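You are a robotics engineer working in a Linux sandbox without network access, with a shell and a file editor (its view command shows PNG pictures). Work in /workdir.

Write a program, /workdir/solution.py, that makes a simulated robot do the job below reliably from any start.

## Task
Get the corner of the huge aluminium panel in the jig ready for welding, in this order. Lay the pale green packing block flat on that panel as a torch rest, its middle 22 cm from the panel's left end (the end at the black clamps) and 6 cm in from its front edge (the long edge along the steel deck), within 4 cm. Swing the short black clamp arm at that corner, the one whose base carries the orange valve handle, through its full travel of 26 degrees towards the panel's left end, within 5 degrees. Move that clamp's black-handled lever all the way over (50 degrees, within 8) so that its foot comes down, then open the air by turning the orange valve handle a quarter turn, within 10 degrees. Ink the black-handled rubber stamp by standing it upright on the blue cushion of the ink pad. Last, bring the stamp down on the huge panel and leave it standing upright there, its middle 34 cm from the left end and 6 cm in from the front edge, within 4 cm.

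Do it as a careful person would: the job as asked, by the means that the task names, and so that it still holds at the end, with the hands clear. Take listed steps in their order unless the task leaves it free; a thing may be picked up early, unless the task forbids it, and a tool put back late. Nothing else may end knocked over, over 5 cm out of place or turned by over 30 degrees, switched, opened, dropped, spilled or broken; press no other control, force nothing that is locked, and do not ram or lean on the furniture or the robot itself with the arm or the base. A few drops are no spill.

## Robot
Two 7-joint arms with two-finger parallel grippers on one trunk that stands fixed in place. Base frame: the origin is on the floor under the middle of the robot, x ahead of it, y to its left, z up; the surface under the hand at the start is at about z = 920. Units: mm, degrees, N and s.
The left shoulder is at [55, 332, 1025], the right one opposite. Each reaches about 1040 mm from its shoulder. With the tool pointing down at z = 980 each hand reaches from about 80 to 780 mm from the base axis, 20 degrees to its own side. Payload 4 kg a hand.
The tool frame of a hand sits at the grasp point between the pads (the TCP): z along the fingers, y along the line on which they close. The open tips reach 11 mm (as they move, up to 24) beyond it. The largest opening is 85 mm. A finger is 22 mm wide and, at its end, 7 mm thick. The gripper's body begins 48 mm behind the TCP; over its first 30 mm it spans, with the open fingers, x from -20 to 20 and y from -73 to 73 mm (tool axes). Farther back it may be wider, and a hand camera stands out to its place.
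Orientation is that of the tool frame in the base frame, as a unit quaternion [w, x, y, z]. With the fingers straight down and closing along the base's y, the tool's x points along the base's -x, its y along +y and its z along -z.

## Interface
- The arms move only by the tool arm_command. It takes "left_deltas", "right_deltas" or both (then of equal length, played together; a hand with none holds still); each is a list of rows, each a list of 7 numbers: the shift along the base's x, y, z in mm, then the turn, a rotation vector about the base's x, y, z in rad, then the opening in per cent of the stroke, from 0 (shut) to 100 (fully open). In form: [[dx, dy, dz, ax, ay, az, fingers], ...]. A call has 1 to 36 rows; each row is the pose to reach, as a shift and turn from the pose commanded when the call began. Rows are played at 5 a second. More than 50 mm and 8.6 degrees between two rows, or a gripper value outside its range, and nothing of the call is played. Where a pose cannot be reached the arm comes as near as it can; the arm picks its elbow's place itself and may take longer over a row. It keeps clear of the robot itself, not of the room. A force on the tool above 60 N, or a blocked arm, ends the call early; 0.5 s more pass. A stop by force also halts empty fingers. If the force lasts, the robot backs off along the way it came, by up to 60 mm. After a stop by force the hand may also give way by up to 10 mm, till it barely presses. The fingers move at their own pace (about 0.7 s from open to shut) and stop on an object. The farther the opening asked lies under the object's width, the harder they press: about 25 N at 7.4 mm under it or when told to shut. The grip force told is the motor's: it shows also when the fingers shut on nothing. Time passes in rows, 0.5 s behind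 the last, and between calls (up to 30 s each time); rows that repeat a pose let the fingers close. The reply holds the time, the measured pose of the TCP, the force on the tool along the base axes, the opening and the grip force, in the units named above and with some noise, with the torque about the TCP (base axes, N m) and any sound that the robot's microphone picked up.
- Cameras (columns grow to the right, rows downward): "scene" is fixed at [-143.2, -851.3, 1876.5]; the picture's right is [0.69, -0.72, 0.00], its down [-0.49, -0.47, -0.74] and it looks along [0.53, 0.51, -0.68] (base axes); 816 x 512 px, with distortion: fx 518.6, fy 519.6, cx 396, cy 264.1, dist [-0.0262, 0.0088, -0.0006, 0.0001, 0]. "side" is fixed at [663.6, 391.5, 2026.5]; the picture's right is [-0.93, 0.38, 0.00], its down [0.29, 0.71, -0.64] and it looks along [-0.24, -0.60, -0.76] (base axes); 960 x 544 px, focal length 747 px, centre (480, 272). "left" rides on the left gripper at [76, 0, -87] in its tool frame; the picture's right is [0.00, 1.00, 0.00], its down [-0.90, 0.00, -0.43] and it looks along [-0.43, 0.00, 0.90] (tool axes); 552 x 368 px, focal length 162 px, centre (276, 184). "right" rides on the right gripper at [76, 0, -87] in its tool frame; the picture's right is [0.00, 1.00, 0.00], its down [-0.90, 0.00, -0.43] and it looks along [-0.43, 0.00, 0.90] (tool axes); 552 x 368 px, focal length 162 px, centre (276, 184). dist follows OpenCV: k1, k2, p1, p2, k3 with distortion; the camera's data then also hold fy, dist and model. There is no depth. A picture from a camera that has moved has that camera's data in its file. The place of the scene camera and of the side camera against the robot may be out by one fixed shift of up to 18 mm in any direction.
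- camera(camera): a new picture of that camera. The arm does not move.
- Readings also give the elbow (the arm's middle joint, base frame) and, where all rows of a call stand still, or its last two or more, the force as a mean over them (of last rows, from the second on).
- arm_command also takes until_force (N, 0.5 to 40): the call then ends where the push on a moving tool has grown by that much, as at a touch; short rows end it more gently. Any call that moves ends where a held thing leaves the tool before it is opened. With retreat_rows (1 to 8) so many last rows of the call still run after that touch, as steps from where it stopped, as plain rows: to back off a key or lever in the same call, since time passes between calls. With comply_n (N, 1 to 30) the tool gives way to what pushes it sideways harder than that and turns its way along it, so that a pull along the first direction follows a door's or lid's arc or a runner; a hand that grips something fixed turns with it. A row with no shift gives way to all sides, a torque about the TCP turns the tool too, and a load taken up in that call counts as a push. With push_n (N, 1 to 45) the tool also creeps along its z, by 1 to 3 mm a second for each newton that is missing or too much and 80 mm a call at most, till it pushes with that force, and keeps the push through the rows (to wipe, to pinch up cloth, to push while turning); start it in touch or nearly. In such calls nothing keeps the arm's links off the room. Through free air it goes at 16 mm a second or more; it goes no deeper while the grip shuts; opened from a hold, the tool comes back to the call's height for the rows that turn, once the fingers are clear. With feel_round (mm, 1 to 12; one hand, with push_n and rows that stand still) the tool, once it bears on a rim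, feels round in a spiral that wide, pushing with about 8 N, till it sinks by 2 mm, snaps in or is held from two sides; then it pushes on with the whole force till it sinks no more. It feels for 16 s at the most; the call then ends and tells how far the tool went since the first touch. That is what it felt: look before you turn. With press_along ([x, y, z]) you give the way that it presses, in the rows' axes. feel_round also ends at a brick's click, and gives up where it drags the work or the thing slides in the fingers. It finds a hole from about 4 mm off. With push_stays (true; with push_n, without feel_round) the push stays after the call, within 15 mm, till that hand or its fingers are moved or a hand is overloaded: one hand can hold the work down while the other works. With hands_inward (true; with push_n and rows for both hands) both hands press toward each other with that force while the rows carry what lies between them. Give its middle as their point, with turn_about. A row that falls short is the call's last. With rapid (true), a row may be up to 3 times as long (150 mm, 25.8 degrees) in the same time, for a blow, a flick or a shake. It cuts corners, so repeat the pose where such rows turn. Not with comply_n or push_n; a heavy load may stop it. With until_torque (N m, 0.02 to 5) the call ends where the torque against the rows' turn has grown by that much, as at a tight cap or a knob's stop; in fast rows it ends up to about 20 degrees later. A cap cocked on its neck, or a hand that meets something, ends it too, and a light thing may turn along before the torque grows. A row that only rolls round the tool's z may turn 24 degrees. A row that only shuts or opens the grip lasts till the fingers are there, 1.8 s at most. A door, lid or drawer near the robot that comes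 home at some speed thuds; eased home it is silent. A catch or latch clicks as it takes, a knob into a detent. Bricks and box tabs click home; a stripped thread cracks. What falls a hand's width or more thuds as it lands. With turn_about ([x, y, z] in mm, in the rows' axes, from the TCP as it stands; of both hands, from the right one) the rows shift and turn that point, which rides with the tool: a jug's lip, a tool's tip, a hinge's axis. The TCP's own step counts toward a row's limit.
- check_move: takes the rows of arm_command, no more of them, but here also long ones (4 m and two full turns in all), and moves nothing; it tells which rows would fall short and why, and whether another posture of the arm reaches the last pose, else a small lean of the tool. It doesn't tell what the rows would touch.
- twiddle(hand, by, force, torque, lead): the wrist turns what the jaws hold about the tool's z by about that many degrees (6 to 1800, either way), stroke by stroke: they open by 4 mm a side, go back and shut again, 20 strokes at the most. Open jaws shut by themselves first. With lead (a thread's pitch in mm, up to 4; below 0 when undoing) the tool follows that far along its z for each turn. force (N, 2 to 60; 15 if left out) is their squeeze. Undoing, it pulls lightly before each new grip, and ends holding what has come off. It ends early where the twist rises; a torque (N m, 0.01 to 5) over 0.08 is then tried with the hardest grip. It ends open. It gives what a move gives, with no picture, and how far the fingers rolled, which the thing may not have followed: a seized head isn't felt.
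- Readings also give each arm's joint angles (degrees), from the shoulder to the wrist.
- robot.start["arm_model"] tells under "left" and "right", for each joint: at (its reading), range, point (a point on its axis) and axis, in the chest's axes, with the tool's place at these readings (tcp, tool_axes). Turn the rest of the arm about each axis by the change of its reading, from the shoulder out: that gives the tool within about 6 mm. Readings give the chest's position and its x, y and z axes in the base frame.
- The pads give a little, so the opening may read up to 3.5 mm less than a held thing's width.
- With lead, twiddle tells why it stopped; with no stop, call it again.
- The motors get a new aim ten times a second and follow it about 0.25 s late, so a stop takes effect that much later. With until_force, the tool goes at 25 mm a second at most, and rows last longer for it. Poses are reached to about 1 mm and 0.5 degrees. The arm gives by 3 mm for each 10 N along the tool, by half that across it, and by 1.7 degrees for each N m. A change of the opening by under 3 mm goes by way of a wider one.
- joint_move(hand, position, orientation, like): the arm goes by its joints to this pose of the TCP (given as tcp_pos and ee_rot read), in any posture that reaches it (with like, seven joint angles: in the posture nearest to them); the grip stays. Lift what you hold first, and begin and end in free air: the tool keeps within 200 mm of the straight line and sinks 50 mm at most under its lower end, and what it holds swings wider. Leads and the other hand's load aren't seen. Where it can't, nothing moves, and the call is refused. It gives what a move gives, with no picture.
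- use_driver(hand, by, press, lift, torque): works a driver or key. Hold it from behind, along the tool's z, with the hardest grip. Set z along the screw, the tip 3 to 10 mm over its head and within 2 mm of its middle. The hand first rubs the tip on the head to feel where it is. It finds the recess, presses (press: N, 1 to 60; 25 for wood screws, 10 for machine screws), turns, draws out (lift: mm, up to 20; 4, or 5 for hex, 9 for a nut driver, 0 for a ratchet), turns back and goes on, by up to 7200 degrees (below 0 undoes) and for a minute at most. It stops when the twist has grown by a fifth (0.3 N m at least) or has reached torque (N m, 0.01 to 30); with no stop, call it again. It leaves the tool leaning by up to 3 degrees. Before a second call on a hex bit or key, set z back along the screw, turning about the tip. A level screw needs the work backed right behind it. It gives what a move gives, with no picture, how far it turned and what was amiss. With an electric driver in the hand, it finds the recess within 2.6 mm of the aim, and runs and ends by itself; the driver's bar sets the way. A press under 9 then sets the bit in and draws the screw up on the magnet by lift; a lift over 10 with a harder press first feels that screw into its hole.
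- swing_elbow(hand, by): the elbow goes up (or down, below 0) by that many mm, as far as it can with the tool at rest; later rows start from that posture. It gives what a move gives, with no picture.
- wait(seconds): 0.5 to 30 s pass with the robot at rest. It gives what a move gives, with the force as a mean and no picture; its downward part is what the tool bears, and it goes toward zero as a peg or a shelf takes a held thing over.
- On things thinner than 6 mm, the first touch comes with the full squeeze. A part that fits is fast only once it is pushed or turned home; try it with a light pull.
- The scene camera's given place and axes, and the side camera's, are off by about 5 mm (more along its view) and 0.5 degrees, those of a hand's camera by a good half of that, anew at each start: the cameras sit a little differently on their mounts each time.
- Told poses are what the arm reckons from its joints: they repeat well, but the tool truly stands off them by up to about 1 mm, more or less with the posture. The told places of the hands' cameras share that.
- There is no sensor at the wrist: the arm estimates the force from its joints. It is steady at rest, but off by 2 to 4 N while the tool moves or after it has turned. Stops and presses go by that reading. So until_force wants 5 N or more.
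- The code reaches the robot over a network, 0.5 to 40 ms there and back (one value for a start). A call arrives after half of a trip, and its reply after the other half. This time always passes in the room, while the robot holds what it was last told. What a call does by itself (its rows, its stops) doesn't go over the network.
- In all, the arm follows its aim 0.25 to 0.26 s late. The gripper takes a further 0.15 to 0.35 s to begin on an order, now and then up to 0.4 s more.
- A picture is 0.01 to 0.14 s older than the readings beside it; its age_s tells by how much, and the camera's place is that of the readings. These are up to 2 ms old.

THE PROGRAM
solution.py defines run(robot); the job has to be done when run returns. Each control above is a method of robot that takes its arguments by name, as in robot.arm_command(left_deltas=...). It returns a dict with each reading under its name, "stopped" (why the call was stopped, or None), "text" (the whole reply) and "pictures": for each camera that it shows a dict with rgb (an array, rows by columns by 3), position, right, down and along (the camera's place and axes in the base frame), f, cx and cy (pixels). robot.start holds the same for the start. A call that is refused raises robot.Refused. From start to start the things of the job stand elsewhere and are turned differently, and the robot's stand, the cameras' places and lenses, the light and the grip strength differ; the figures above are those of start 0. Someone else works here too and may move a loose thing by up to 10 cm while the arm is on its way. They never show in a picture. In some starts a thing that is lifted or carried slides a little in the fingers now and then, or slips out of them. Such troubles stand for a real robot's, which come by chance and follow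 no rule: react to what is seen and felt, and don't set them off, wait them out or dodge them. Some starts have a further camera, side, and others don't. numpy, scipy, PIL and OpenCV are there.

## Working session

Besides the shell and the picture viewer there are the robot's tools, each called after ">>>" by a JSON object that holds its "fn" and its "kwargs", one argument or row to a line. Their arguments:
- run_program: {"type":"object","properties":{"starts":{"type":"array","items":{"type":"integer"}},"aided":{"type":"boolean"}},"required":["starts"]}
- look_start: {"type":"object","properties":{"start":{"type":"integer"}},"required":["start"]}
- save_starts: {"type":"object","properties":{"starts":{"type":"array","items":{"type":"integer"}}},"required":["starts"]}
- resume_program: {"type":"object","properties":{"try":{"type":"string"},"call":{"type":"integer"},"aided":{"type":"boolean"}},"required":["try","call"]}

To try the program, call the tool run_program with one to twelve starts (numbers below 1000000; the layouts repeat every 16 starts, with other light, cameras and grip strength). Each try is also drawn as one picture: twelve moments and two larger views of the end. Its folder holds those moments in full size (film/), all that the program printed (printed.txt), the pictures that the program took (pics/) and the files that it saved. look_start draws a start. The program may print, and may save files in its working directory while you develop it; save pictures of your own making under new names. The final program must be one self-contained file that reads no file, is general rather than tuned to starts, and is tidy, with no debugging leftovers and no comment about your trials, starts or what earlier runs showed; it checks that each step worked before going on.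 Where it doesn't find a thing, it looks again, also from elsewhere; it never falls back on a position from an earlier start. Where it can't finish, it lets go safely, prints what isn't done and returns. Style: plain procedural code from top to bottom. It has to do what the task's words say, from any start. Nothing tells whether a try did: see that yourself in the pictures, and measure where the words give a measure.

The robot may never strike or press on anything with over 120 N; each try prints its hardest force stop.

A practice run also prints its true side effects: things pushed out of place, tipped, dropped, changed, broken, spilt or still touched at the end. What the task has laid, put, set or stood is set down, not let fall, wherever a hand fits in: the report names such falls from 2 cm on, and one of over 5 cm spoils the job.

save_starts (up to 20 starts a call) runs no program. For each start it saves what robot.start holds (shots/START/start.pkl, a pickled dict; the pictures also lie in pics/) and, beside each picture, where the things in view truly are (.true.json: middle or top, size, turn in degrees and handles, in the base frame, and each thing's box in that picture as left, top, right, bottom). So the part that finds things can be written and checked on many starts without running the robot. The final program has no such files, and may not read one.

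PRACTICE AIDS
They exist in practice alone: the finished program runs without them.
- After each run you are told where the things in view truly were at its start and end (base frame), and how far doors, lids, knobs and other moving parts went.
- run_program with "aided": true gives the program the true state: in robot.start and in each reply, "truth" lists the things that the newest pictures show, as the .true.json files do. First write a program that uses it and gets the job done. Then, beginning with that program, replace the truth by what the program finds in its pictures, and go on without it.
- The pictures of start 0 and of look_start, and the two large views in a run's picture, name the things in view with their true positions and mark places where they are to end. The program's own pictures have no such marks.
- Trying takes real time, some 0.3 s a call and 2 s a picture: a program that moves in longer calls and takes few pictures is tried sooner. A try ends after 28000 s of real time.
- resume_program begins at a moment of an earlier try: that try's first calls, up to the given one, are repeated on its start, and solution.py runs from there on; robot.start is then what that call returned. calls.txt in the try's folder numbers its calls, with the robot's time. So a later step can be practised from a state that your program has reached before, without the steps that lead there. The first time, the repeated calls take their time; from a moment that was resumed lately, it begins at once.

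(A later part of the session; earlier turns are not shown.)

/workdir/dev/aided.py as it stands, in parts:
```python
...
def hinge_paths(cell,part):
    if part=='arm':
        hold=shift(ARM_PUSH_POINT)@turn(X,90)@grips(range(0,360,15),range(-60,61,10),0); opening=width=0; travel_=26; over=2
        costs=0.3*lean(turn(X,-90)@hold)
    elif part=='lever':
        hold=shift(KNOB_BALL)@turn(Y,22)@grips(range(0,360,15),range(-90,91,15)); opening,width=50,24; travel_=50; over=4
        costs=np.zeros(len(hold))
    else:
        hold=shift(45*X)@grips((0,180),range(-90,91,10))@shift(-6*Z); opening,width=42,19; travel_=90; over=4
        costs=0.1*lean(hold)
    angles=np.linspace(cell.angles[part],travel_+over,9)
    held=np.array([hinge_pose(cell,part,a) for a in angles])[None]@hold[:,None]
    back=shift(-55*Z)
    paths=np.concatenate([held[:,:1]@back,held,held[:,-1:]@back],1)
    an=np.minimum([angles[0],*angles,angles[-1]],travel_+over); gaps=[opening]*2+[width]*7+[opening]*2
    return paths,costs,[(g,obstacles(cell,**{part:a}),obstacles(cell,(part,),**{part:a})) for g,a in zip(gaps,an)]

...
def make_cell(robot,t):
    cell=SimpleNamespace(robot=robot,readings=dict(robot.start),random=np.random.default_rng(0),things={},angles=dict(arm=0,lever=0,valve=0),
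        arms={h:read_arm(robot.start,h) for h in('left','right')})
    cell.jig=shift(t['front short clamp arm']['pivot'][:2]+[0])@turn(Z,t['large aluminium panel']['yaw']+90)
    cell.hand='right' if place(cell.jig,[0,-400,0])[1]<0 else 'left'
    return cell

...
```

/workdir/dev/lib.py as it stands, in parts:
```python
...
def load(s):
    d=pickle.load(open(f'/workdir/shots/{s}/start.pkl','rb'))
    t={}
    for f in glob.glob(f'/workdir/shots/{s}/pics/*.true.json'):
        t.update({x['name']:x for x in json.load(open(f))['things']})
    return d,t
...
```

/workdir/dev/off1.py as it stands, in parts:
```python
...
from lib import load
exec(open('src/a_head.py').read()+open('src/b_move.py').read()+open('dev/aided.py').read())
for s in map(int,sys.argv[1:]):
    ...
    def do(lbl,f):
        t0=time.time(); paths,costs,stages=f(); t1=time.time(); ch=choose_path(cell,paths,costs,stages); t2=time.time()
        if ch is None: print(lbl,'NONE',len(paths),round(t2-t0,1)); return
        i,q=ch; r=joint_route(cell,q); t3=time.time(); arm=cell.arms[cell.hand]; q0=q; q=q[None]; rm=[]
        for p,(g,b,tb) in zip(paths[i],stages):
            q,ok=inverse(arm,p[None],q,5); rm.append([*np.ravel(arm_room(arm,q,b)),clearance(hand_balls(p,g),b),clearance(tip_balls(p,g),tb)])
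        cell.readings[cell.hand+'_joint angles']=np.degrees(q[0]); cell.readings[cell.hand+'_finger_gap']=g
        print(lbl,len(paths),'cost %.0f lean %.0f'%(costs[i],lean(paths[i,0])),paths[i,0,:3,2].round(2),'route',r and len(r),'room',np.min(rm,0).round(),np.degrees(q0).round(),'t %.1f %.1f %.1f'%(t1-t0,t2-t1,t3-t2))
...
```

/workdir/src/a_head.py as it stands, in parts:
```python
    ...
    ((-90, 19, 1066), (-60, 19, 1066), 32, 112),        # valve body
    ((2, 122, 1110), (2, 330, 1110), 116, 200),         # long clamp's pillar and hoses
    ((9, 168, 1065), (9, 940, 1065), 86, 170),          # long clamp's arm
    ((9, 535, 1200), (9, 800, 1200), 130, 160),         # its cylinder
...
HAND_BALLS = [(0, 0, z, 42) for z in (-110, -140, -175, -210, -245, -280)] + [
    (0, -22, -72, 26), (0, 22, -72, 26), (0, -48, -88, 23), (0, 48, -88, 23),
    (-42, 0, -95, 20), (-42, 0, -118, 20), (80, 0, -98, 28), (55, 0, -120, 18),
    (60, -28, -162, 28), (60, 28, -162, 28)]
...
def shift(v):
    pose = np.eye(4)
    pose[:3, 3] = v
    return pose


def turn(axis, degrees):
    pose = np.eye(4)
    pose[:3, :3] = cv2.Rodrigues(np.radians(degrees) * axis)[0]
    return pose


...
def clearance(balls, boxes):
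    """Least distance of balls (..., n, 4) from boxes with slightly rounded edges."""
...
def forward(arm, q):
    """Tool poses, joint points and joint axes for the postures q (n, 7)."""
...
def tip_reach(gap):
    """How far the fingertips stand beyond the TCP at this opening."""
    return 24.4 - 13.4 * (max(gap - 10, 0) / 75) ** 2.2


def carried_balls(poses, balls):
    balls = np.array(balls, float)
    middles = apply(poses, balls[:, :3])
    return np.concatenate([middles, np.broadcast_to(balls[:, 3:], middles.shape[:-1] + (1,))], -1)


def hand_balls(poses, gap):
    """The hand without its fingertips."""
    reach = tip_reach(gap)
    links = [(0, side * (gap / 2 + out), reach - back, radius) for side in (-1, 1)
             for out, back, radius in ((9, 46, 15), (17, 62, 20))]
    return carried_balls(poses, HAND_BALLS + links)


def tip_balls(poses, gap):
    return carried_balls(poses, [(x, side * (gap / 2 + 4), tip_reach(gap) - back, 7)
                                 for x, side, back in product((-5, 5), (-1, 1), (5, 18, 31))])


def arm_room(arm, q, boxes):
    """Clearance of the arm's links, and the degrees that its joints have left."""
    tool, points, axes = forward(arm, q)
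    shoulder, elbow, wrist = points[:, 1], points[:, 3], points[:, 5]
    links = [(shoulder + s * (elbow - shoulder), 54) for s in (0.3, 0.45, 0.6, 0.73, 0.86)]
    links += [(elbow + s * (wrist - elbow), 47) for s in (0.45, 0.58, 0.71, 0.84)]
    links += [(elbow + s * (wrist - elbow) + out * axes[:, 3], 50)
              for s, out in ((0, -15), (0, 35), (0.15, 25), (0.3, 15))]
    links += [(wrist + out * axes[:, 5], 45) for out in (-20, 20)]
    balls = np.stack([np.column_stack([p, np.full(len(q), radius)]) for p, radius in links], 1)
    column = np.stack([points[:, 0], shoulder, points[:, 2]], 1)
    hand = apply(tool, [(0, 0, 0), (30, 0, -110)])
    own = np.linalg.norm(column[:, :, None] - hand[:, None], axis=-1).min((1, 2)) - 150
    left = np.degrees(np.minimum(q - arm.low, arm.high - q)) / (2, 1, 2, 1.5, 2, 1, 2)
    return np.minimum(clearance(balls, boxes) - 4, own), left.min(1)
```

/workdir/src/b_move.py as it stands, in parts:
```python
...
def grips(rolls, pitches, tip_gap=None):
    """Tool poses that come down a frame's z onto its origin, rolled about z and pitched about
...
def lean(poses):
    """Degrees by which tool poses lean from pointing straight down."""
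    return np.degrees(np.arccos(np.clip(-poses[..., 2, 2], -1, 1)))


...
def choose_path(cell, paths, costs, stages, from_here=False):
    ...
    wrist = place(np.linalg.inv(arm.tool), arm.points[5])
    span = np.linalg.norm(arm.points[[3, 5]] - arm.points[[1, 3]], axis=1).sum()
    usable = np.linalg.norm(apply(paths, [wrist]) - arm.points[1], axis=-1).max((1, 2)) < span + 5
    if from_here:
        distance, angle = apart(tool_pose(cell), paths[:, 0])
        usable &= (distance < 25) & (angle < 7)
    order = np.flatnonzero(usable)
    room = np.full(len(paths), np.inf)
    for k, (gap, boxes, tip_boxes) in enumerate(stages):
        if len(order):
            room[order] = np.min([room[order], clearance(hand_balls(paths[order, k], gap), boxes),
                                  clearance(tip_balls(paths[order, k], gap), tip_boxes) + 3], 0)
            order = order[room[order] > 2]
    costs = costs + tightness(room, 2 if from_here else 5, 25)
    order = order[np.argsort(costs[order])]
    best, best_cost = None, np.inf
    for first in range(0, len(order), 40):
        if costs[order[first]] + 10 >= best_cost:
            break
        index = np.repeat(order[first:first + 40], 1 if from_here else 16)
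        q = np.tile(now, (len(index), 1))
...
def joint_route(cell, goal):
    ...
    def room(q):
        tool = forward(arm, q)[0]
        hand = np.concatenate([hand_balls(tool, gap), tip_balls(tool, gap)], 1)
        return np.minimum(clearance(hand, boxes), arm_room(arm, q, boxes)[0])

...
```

```bash
cd /workdir && python3 - <<'E'
import re
s=open('src/a_head.py').read()
a=s.index('def hand_balls'); b=s.index('def arm_room')
s=s[:a]+'''def finger_balls(gap):
    shape = [(x, 4, back, 7) for x, back in product((-5, 5), (5, 18, 31))] + [(0, 9, 46, 15), (0, 17, 62, 20)]
    return [(x, side * (gap / 2 + out), tip_reach(gap) - back, radius)
            for side in (-1, 1) for x, out, back, radius in shape]


'''+s[b:]
open('src/a_head.py','w').write(s)
s=open('src/b_move.py').read()
s=s.replace('''np.min([room[order], clearance(hand_balls(paths[order, k], gap), boxes),
                                  clearance(tip_balls(paths[order, k], gap), tip_boxes) + 3], 0)''','''np.min([
                room[order], clearance(carried_balls(paths[order, k], HAND_BALLS), boxes),
                clearance(carried_balls(paths[order, k], finger_balls(gap)), finger_boxes) + 3], 0)''').replace('tip_boxes','finger_boxes')
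s=s.replace('''        tool = forward(arm, q)[0]
        hand = np.concatenate([hand_balls(tool, gap), tip_balls(tool, gap)], 1)
''','''        hand = carried_balls(forward(arm, q)[0], HAND_BALLS + finger_balls(gap))
''')
open('src/b_move.py','w').write(s)
s=open('dev/off1.py').read()
s=s.replace('hand_balls(p,g)','carried_balls(p,HAND_BALLS)').replace('tip_balls(p,g)','carried_balls(p,finger_balls(g))')
open('dev/off1.py','w').write(s)
E
cat > dev/dbg.py <<'E'
import sys,time; sys.path.insert(0,'/workdir/dev')
from lib import load
exec(open('src/a_head.py').read()+open('src/b_move.py').read()+open('dev/aided.py').read())
d,t=load(0); cell=make_cell(SimpleNamespace(start=d),t); cell.angles.update(arm=26,lever=50)
paths,costs,stages=hinge_paths(cell,'valve')
for i,p in enumerate(paths):
    print(i,p[0,:3,2].round(2),p[0,:3,0].round(2),[int(clearance(carried_balls(a,HAND_BALLS),s[1])) for a,s in zip(p,stages)],[int(clearance(carried_balls(a,finger_balls(s[0])),s[2])) for a,s in zip(p,stages)][:4])
E
python3 dev/dbg.py; python3 dev/off1.py 0 2 7 | grep -v '^ink\|^stamp'
```

```text
0 [0. 1. 0.] [ 0.  0. -1.] [-31, -45, -52, -52, -52, -52, -52, -52, -52, -52, -52] [-30, -29, -17, -17]
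1 [ 0.    0.98 -0.17] [-0.   -0.17 -0.98] [-33, -44, -51, -52, -52, -52, -52, -52, -52, -52, -52] [-30, -29, -17, -16]
2 [ 0.    0.94 -0.34] [-0.   -0.34 -0.94] [-36, -47, -47, -51, -52, -52, -52, -52, -52, -52, -52] [-28, -29, -17, -15]
3 [ 0.    0.87 -0.5 ] [-0.   -0.5  -0.87] [-36, -49, -49, -49, -48, -52, -52, -52, -52, -52, -52] [-29, -29, -16, -14]
4 [ 0.    0.77 -0.64] [-0.   -0.64 -0.77] [-18, -37, -38, -34, -39, -45, -46, -52, -52, -52, -52] [-29, -29, -15, -12]
5 [ 0.    0.64 -0.77] [-0.   -0.77 -0.64] [-17, -38, -38, -37, -36, -39, -52, -52, -52, -50, -51] [-21, -29, -14, -9]
6 [ 0.    0.5  -0.87] [-0.   -0.87 -0.5 ] [-21, -33, -38, -38, -38, -37, -38, -38, -38, -38, -38] [-14, -26, -10, -3]
7 [ 0.    0.34 -0.94] [-0.   -0.94 -0.34] [-17, -23, -30, -33, -37, -38, -38, -38, -38, -38, -35] [-9, -18, -4, 2]
8 [ 0.    0.17 -0.98] [-0.   -0.98 -0.17] [-9, -11, -8, -14, -18, -20, -21, -18, -16, -16, -34] [-2, -9, 2, 10]
9 [ 0.  0. -1.] [-0. -1. -0.] [11, 0, 3, 2, 0, -4, -8, -11, -12, -12, -3] [10, 0, 10, 16]
10 [-0.   -0.17 -0.98] [-0.   -0.98  0.17] [29, 0, 10, 6, 10, 8, 6, 5, 4, 4, 28] [18, 7, 15, 15]
11 [-0.   -0.34 -0.94] [-0.   -0.94  0.34] [11, -5, -6, -6, 7, 25, 26, 27, 27, 27, 59] [3, 9, 14, 14]
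12 [-0.   -0.5  -0.87] [-0.   -0.87  0.5 ] [-3, -18, -22, -10, 11, 33, 47, 48, 48, 48, 83] [-14, 9, 12, 13]
13 [-0.   -0.64 -0.77] [-0.   -0.77  0.64] [-16, -29, -29, -5, 18, 42, 45, 45, 45, 45, 84] [-30, 4, 6, 13]
14 [-0.   -0.77 -0.64] [-0.   -0.64  0.77] [-29, -33, -27, 0, 25, 43, 43, 43, 43, 43, 97] [-30, -1, 2, 13]
15 [-0.   -0.87 -0.5 ] [-0.   -0.5   0.87] [-33, -33, -25, 3, 31, 41, 41, 41, 41, 41, 95] [-30, -6, 0, 13]
16 [-0.   -0.94 -0.34] [-0.   -0.34  0.94] [-33, -33, -23, 6, 36, 40, 40, 40, 40, 40, 94] [-30, -10, -2, 13]
17 [-0.   -0.98 -0.17] [-0.   -0.17  0.98] [-33, -36, -22, 8, 38, 39, 39, 39, 39, 39, 93] [-30, -12, -3, 14]
18 [-0. -1. -0.] [-0. -0.  1.] [-38, -38, -22, 8, 39, 39, 39, 39, 39, 39, 93] [-30, -13, -3, 14]
19 [-0. -1.  0.] [-0. -0. -1.] [-38, -38, -22, 8, 39, 39, 39, 39, 39, 39, 84] [-30, -13, -3, 14]
20 [-0.   -0.98 -0.17] [ 0.    0.17 -0.98] [-38, -38, -22, 8, 38, 39, 39, 39, 39, 39, 93] [-30, -12, -3, 14]
21 [-0.   -0.94 -0.34] [ 0.    0.34 -0.94] [-38, -38, -23, 6, 36, 40, 40, 40, 40, 40, 94] [-30, -10, -2, 13]
22 [-0.   -0.87 -0.5 ] [ 0.    0.5  -0.87] [-38, -38, -25, 3, 31, 41, 41, 41, 41, 41, 95] [-30, -6, 0, 13]
23 [-0.   -0.77 -0.64] [ 0.    0.64 -0.77] [-29, -38, -27, 0, 25, 43, 43, 43, 43, 43, 97] [-30, -1, 2, 13]
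24 [-0.   -0.64 -0.77] [ 0.    0.77 -0.64] [-16, -31, -29, -5, 18, 42, 45, 45, 45, 45, 84] [-30, 4, 6, 13]
25 [-0.   -0.5  -0.87] [ 0.    0.87 -0.5 ] [-6, -18, -22, -10, 11, 33, 48, 48, 48, 48, 83] [-14, 9, 12, 13]
26 [-0.   -0.34 -0.94] [ 0.    0.94 -0.34] [10, -10, -6, -6, 7, 25, 44, 51, 51, 50, 84] [3, 9, 14, 14]
27 [-0.   -0.17 -0.98] [ 0.    0.98 -0.17] [28, -9, 10, 6, 10, 22, 36, 41, 42, 37, 68] [18, 7, 15, 15]
28 [-0. -0. -1.] [ 0.  1. -0.] [11, -2, 7, 15, 19, 23, 23, 23, 24, 24, 39] [10, 0, 10, 16]
29 [ 0.    0.17 -0.98] [0.   0.98 0.17] [-9, -11, -4, 2, 9, 7, 6, 5, 4, 4, 10] [-2, -9, 2, 10]
30 [ 0.    0.34 -0.94] [0.   0.94 0.34] [-17, -17, -13, -8, -5, -9, -11, -13, -14, -14, -18] [-9, -18, -4, 2]
31 [ 0.    0.5  -0.87] [0.   0.87 0.5 ] [-21, -19, -19, -19, -17, -23, -29, -32, -34, -34, -35] [-14, -26, -10, -3]
32 [ 0.    0.64 -0.77] [0.   0.77 0.64] [-17, -29, -29, -30, -30, -39, -52, -52, -52, -50, -51] [-21, -29, -14, -9]
33 [ 0.    0.77 -0.64] [0.   0.64 0.77] [-20, -33, -33, -33, -39, -45, -46, -52, -52, -52, -52] [-29, -29, -15, -12]
34 [ 0.    0.87 -0.5 ] [0.   0.5  0.87] [-36, -49, -49, -49, -48, -52, -52, -52, -52, -52, -52] [-29, -29, -16, -14]
35 [ 0.    0.94 -0.34] [0.   0.34 0.94] [-36, -47, -47, -51, -52, -52, -52, -52, -52, -52, -52] [-28, -29, -17, -15]
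36 [ 0.    0.98 -0.17] [0.   0.17 0.98] [-33, -44, -51, -52, -52, -52, -52, -52, -52, -52, -52] [-30, -29, -17, -16]
37 [ 0.  1. -0.] [0. 0. 1.] [-31, -45, -52, -52, -52, -52, -52, -52, -52, -52, -52] [-30, -29, -17, -17]
== 0
block 1508 cost 54 lean 50 [ 0.72  0.25 -0.64] route 2 room [113.  11.  29.  21.] [ 38. -27. 117. 123. -30.  57. 119.] t 0.2 0.4 0.0
arm 312 cost 0 lean 90 [ 0.48  0.88 -0.  ] route 3 room [77. 16. 69. 64.] [105. -63. 118.  84. -42.  67.  84.] t 0.2 0.3 0.0
lever NONE 312 0.1
valve NONE 38 0.1
== 2
block 1586 cost 41 lean 30 [-0.41 -0.28 -0.87] route 2 room [87. 16. 22. 20.] [-54.  11. -33. 112.  30.  80.  44.] t 0.2 0.4 0.0
arm 312 cost 0 lean 90 [0.48 0.88 0.  ] route 4 room [58. 17. 30. 64.] [-68.  44. -27.  98. -63.  90. -75.] t 0.2 0.2 0.1
lever 312 cost 0 lean 90 [0.05 1.   0.  ] route 2 room [96. 12. 42. 22.] [ -44.   47.  -36.   59.  -62.  101. -103.] t 0.1 0.3 0.0
valve NONE 38 0.2
== 7
block 2028 cost 31 lean 30 [ 0.18  0.47 -0.87] route 2 room [120.  21.  22.  23.] [-82.  30.   1.  81. -14.  96. -26.] t 0.5 0.7 0.0
arm 312 cost 0 lean 90 [0.48 0.88 0.  ] route 3 room [99. 19. 39. 65.] [-60.  39. -20. 105. -70.  90. -84.] t 0.1 0.2 0.1
lever 312 cost 0 lean 90 [0.05 1.   0.  ] route 2 room [121.  14.  42.  22.] [-37.  42. -25.  65. -70. 100. -98.] t 0.1 0.2 0.0
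valve NONE 38 0.1
```

```bash
cd /workdir && python3 - <<'E'
s=open('src/a_head.py').read()
s=s.replace('''    ((2, 122, 1110), (2, 330, 1110), 116, 200),         # long clamp's pillar and hoses
''','''    ((9, 123, 1100), (9, 213, 1100), 90, 190),          # long clamp's pillar
    ((2, 160, 1110), (2, 330, 1110), 126, 200),         # its hoses
''')
open('src/a_head.py','w').write(s)
s=open('dev/aided.py').read()
s=s.replace("range(-90,91,15))","range(-120,121,15))")
s=s.replace("hold=shift(45*X)@grips((0,180),range(-90,91,10))@shift(-6*Z);","hold=np.concatenate([shift(45*X)@turn(X,-b)@grips((0,180),range(-30,31,10))@shift(-6*Z) for b in (0,10,20,30)]);")
s=s.replace("costs=0.1*lean(hold)","costs=0.7*lean(hold)").replace("costs=np.zeros(len(hold))","costs=0.1*lean(hold)")
open('dev/aided.py','w').write(s)
E
python3 dev/off1.py 0 2 7 1| grep -v '^ink\|^stamp'; cat src/a_head.py src/b_move.py dev/aided.py dev/spy.py > solution.py
```

```text
== 0
block 1508 cost 54 lean 50 [ 0.72  0.25 -0.64] route 2 room [113.  11.  29.  21.] [ 38. -27. 117. 123. -30.  57. 119.] t 0.2 0.4 0.0
arm 312 cost 0 lean 90 [ 0.48  0.88 -0.  ] route 3 room [77. 16. 69. 64.] [105. -63. 118.  84. -42.  67.  84.] t 0.1 0.3 0.0
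lever 408 cost 10 lean 104 [0.14 0.96 0.24] route 2 room [95. 18. 39. 22.] [132. -68. 111.  54. -44.  82.  72.] t 0.1 0.3 0.0
valve 56 cost 22 lean 31 [ 0.49 -0.17 -0.85] route 4 room [47. 14. 11. 11.] [120.  -8.  47.  97.  37.  90.  14.] t 0.1 0.2 0.1
== 2
block 1586 cost 41 lean 30 [-0.41 -0.28 -0.87] route 2 room [87. 16. 22. 20.] [-54.  11. -33. 112.  30.  80.  44.] t 0.3 0.4 0.0
arm 312 cost 0 lean 90 [0.48 0.88 0.  ] route 4 room [58. 17. 30. 64.] [-68.  44. -27.  98. -63.  90. -75.] t 0.1 0.3 0.1
lever 408 cost 10 lean 104 [0.14 0.96 0.24] route 2 room [114.  19.  39.  22.] [-50.  49. -40.  77. -71.  94. -89.] t 0.1 0.2 0.0
valve 56 cost 16 lean 22 [ 0.16 -0.34 -0.93] route 5 room [17. 10. 15.  9.] [  61.    6.   -5.   81.   18.  107. -155.] t 0.1 0.1 0.4
== 7
block 2028 cost 31 lean 30 [ 0.18  0.47 -0.87] route 2 room [120.  21.  22.  23.] [-82.  30.   1.  81. -14.  96. -26.] t 0.3 0.4 0.0
arm 312 cost 0 lean 90 [0.48 0.88 0.  ] route 3 room [99. 19. 39. 65.] [-60.  39. -20. 105. -70.  90. -84.] t 0.1 0.2 0.1
lever 408 cost 9 lean 90 [0.05 1.   0.  ] route 2 room [121.  14.  42.  22.] [-39.  43. -31.  65. -67.  98. -99.] t 0.1 0.2 0.0
valve 56 cost 16 lean 22 [ 0.16 -0.34 -0.93] route 5 room [ 6.  5. 15.  9.] [  46.   14.  -32.   73.   22.  112. -164.] t 0.2 0.3 0.5
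== 1
block NONE 1690 0.3
arm NONE 312 0.1
lever 408 cost 3 lean 33 [-0.18  0.51 -0.84] route 2 room [73. 19. 41. 20.] [-35.  -6.  11.  71.  30.  98. -84.] t 0.1 0.4 0.0
valve NONE 56 0.1
```

>>> {"fn": "run_program", "kwargs": {
  "starts": [0,2],
  "aided": true
}}

```text
start 0: the program ran to its end; ended at 173 s after 141 calls; force stops 0; side effects: none; picture: runs/005_start0/film.png
truly, at the start (base frame, mm): packing block middle [313.0, -569.0, 928.0], turned -161.0 degrees; large aluminium panel middle [1700.0, -1700.0, 895.0], turned -90.0 degrees; front short clamp arm middle [514.0, -240.0, 1123.0], turned to -26.0 degrees (shut 0.0, open -26.0); front short clamp lever middle [628.0, -343.0, 1215.0], turned to 0.0 degrees (shut 0.0, open 50.0); orange air valve lever middle [365.0, -153.0, 1111.0], turned to 0.0 degrees (shut 0.0, open 90.0); rubber stamp middle [470.0, -544.0, 957.0], turned 176.0 degrees; ink pad top [445.0, -776.0, 934.0], turned -31.0 degrees; front long clamp arm middle [448.0, 249.0, 1099.0], turned to 0.0 degrees (shut 0.0, open -55.0); front short clamp foot middle [687.0, -335.0, 1007.0], slid to 0.0 (shut 0.0, open 44.0); front long clamp foot middle [448.0, 683.0, 1005.0], slid to 0.0 (shut 0.0, open 44.0)
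truly, at the end (base frame, mm): packing block middle [725.0, -420.0, 951.0], turned -120.0 degrees; large aluminium panel middle [1700.0, -1700.0, 895.0], turned -90.0 degrees; front short clamp arm middle [524.0, -203.0, 1123.0], turned to -0.1 degrees (shut 0.0, open -26.0); front short clamp lever middle [699.0, -248.0, 1170.0], turned to 50.0 degrees (shut 0.0, open 50.0); orange air valve lever middle [337.0, -181.0, 1111.0], turned to 90.0 degrees (shut 0.0, open 90.0); rubber stamp middle [725.0, -541.0, 980.0], turned 134.0 degrees; ink pad top [445.0, -776.0, 934.0], turned -31.0 degrees; front long clamp arm middle [448.0, 249.0, 1099.0], turned to 0.0 degrees (shut 0.0, open -55.0); front short clamp foot middle [721.0, -213.0, 964.0], slid to 42.6 (shut 0.0, open 44.0); ink pad middle [464.0, -745.0, 928.0], turned -31.0 degrees; front long clamp foot middle [448.0, 683.0, 1005.0], slid to 0.0 (shut 0.0, open 44.0)
truly, parts that move: front short clamp arm turns from 0 (shut) to -26 (open) degrees: -26 at the start, -26 to 0 on the way, -0.1 at the end; front short clamp lever turns from 0 (shut) to 50 (open) degrees: 0 at the start, 0 to 50 on the way, 50 at the end; orange air valve lever turns from 0 (shut) to 90 (open) degrees: 0 at the start, 0 to 90 on the way, 90 at the end; front long clamp arm turns from 0 (shut) to -55 (open) degrees: 0 at the start, 0 to 0 on the way, 0 at the end; front short clamp foot slides from 0 (shut) to 44 (open) mm: 0 at the start, 0 to 42.6 on the way, 42.6 at the end; front long clamp foot slides from 0 (shut) to 44 (open) mm: 0 at the start, 0 to 0 on the way, 0 at the end; front long clamp lever turns from 0 (shut) to 70 (open) degrees: 0 at the start, 0 to 0 on the way, 0 at the end
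6] gap 59.6 0.1 q [96, -49, 116, 55, 29, 88, 64] 
   # 129 camera right cpu 0.0
{'name': 'rubber stamp', 'centre': [445.0, -776.0, 971.0], 'size': [62.0, 28.0, 75.0], 'yaw': 149.0, 'tilt': 0, 'foot_top_z': [934.0, 1009.0], 'handles': [[445.0, -776.0, 994.0]]}
   # 130 arm_c 4 {'until_force': 12} t 158.4 p [443.3, -776.4, 1000.3] F [0.9, 0.1, 0.2] T [0.06, -0.03, 0.0] gap 59.6 0.1 q [95, -50, 116, 61, 30, 82, 62] 
   # 131 arm_c 5  t 160.5 p [443.3, -776.4, 1000.3] F [1.0, 0.0, -0.1] T [0.1, -0.01, 0.02] gap 27.2 24.9 q [95, -50, 116, 61, 30, 82, 62] 
   # 132 camera right cpu 0.0
{'name': 'rubber stamp', 'centre': [445.0, -776.0, 971.0], 'size': [62.0, 28.0, 75.0], 'yaw': 149.0, 'tilt': 0, 'foot_top_z': [934.0, 1009.0], 'handles': [[445.0, -776.0, 994.0]]}
   # 133 arm_c 4  t 161.9 p [444.2, -777.3, 1023.0] F [0.8, 0.6, -2.4] T [0.2, -0.01, -0.2] gap 27.2 24.8 q [96, -50, 116, 57, 30, 86, 63] 
   # 134 camera right cpu 0.0
{'name': 'rubber stamp', 'centre': [446.0, -777.0, 994.0], 'size': [62.0, 28.0, 75.0], 'yaw': 149.0, 'tilt': 1, 'foot_top_z': [956.0, 1032.0], 'handles': [[446.0, -777.0, 1017.0]]}
   # 135 arm_c 20  t 166.4 p [722.3, -539.7, 1022.7] F [1.0, 1.0, -0.4] T [0.1, -0.07, -0.21] gap 27.2 24.4 q [142, -54, 127, 39, 35, 84, 22] 
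   # 136 camera right cpu 0.0
{'name': 'rubber stamp', 'centre': [724.0, -540.0, 994.0], 'size': [62.0, 28.0, 75.0], 'yaw': 135.0, 'tilt': 0, 'foot_top_z': [956.0, 1032.0], 'handles': [[725.0, -540.0, 1017.0]]}
   # 137 arm_c 10 {'until_force': 6} t 169.1 p [722.5, -540.7, 1009.1] F [-1.1, -0.4, 1.5] T [-0.05, -0.11, 0.16] gap 27.2 24.4 q [140, -54, 126, 42, 35, 81, 21]  stopped in row 10 (right hand): the force on the tool changed by as much as was asked; the commanded pose now lies on the row's line, as far along as the tool got
   # 138 camera right cpu 0.0
{'name': 'rubber stamp', 'centre': [725.0, -541.0, 981.0], 'size': [62.0, 28.0, 75.0], 'yaw': 135.0, 'tilt': 0, 'foot_top_z': [943.0, 1018.0], 'handles': [[725.0, -541.0, 1003.0]]}
   # 139 arm_c 5  t 171.1 p [722.5, -540.6, 1009.1] F [-1.2, -0.1, 0.0] T [0.09, -0.12, 0.2] gap 44.0 0.0 q [140, -54, 126, 42, 35, 81, 21] 
   # 140 arm_c 6  t 172.8 p [712.0, -542.6, 1077.0] F [0.8, 0.1, 0.3] T [0.01, 0.15, 0.19] gap 44.0 0.0 q [143, -53, 125, 30, 36, 92, 24] 
   # 141 camera right cpu 0.0
{'name': 'rubber stamp', 'centre': [725.0, -541.0, 980.0], 'size': [62.0, 28.0, 75.0], 'yaw': 134.0, 'tilt': 0, 'foot_top_z': [943.0, 1018.0], 'handles': [[725.0, -541.0, 1003.0]]}

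start 2: the program crashed; ended at 175 s after 126 calls; force stops 1, the hardest at 60 N; side effects: clamp front short is still touched; picture: runs/005_start2/film.png
truly, at the start (base frame, mm): packing block middle [210.0, -573.0, 928.0], turned -146.0 degrees; large aluminium panel middle [1600.0, -1700.0, 895.0], turned -90.0 degrees; front short clamp arm middle [414.0, -240.0, 1123.0], turned to -26.0 degrees (shut 0.0, open -26.0); front short clamp lever middle [528.0, -343.0, 1215.0], turned to 0.0 degrees (shut 0.0, open 50.0); orange air valve lever middle [265.0, -153.0, 1111.0], turned to 0.0 degrees (shut 0.0, open 90.0); rubber stamp middle [396.0, -596.0, 957.0], turned -29.0 degrees; ink pad top [344.0, -712.0, 934.0], turned -127.0 degrees; front long clamp arm middle [348.0, 249.0, 1099.0], turned to 0.0 degrees (shut 0.0, open -55.0); ink pad middle [373.0, -734.0, 928.0], turned -127.0 degrees; front long clamp lever middle [384.0, 588.0, 1233.0], turned to 0.0 degrees (shut 0.0, open 70.0); front long clamp foot middle [348.0, 683.0, 1005.0], slid to 0.0 (shut 0.0, open 44.0); wire brush middle [-41.0, -968.0, 940.0], turned -90.0 degrees; aluminium test panel middle [190.0, -1060.0, 931.0], turned -87.0 degrees
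truly, at the end (base frame, mm): packing block middle [624.0, -419.0, 951.0], turned 79.0 degrees; large aluminium panel middle [1600.0, -1700.0, 895.0], turned -90.0 degrees; front short clamp arm middle [424.0, -204.0, 1123.0], turned to -0.2 degrees (shut 0.0, open -26.0); front short clamp lever middle [599.0, -248.0, 1170.0], turned to 50.0 degrees (shut 0.0, open 50.0); orange air valve lever middle [237.0, -181.0, 1111.0], turned to 90.0 degrees (shut 0.0, open 90.0); rubber stamp middle [396.0, -596.0, 957.0], turned -29.0 degrees; ink pad top [344.0, -712.0, 934.0], turned -127.0 degrees; front long clamp arm middle [348.0, 249.0, 1099.0], turned to 0.0 degrees (shut 0.0, open -55.0); front long clamp lever middle [384.0, 588.0, 1233.0], turned to 0.0 degrees (shut 0.0, open 70.0); front long clamp foot middle [348.0, 683.0, 1005.0], slid to 0.0 (shut 0.0, open 44.0); front short clamp foot middle [621.0, -213.0, 964.0], slid to 42.6 (shut 0.0, open 44.0)
truly, parts that move: front short clamp arm turns from 0 (shut) to -26 (open) degrees: -26 at the start, -26 to 0 on the way, -0.2 at the end; front short clamp lever turns from 0 (shut) to 50 (open) degrees: 0 at the start, 0 to 50 on the way, 50 at the end; orange air valve lever turns from 0 (shut) to 90 (open) degrees: 0 at the start, 0 to 90 on the way, 90 at the end; front long clamp arm turns from 0 (shut) to -55 (open) degrees: 0 at the start, 0 to 0 on the way, 0 at the end; front long clamp lever turns from 0 (shut) to 70 (open) degrees: 0 at the start, 0 to 0 on the way, 0 at the end; front long clamp foot slides from 0 (shut) to 44 (open) mm: 0 at the start, 0 to 0 on the way, 0 at the end; front short clamp foot slides from 0 (shut) to 44 (open) mm: 0 at the start, 0 to 42.6 on the way, 42.6 at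 the end
0.13] gap 17.3 37.1 q [55, -17, -12, 109, 17, 81, -103] 
   # 113 camera right cpu 0.0
angles [-0.2, 50.0, 58.2]
   # 114 arm_c 11 {'until_force': 20} t 156.6 p [218.3, -166.6, 1123.1] F [4.5, -5.2, 3.6] T [-0.2, 0.06, -0.33] gap 17.3 36.4 q [59, -22, -8, 112, 16, 78, -89] 
   # 115 camera right cpu 0.0
angles [-0.2, 50.0, 70.2]
   # 116 arm_c 11 {'until_force': 20} t 159.4 p [216.3, -176.2, 1122.8] F [5.1, -3.0, 3.4] T [-0.5, -0.1, -0.33] gap 17.3 36.8 q [64, -26, -2, 115, 16, 76, -77] 
   # 117 camera right cpu 0.0
angles [-0.2, 50.0, 81.7]
   # 118 arm_c 11 {'until_force': 20} t 162.2 p [216.1, -183.7, 1123.0] F [3.7, 3.6, 2.5] T [-0.23, 0.22, -1.12] gap 17.9 36.6 q [69, -29, 4, 116, 15, 76, -66] 
   # 119 camera right cpu 0.0
angles [-0.2, 50.0, 90.0]
   # 120 arm_c 5  t 164.2 p [216.0, -183.3, 1123.1] F [-0.6, -0.3, 0.5] T [0.04, 0.04, 0.03] gap 42.4 0.0 q [69, -28, 3, 115, 15, 76, -67]  right hand out of reach, approached as far as the arm can: row 1 (row 1: the arm can't take that pose from this posture; short by 0.0 mm and 4.0 degrees)
   # 121 arm_c 6  t 165.9 p [195.7, -193.6, 1173.3] F [-0.3, -0.2, -0.6] T [0.03, 0.01, 0.03] gap 42.4 0.1 q [68, -30, 0, 107, 14, 87, -67] 
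   # 122 camera right cpu 0.0
angles [-0.2, 50.0, 90.0]
   # 123 camera scene cpu 0.0
   # 124 camera right cpu 0.0
   # 125 camera right cpu 0.0
{'name': 'rubber stamp', 'centre': [396.0, -596.0, 957.0], 'size': [62.0, 28.0, 75.0], 'yaw': -29.0, 'tilt': 0, 'foot_top_z': [920.0, 995.0], 'handles': [[396.0, -596.0, 980.0]]}
plan stamp 1345 8.2 0.0 [  6.  26.  69.  86. -25.  84. -70.]
   # 126 joint dq103  t 175.3 p [305.3, -330.9, 1189.1] F [1.4, 0.0, -0.1] T [-0.29, -0.15, -0.41] gap 42.4 0.0 q [96, 5, 40, 112, 48, 109, 42] cpu 1.3 stopped (right hand): the force on the tool passed its limit at 60 N (the readings are from after the stop); the commanded pose is now the measured one
Traceback (most recent call last):
  File "solution.py", line 594, in run
    _run(SPY)
    ~~~~^^^^^
  File "solution.py", line 561, in run
    transfer(cell,'stamp',truth_pose(cell,'pad')@shift(14*Z),(0,180))
    ~~~~~~~~^^^^^^^^^^^^^^^^^^^^^^^^^^^^^^^^^^^^^^^^^^^^^^^^^^^^^^^^^
  File "solution.py", line 500, in transfer
    assert travel(cell,q)
           ~~~~~~^^^^^^^^
AssertionError
```

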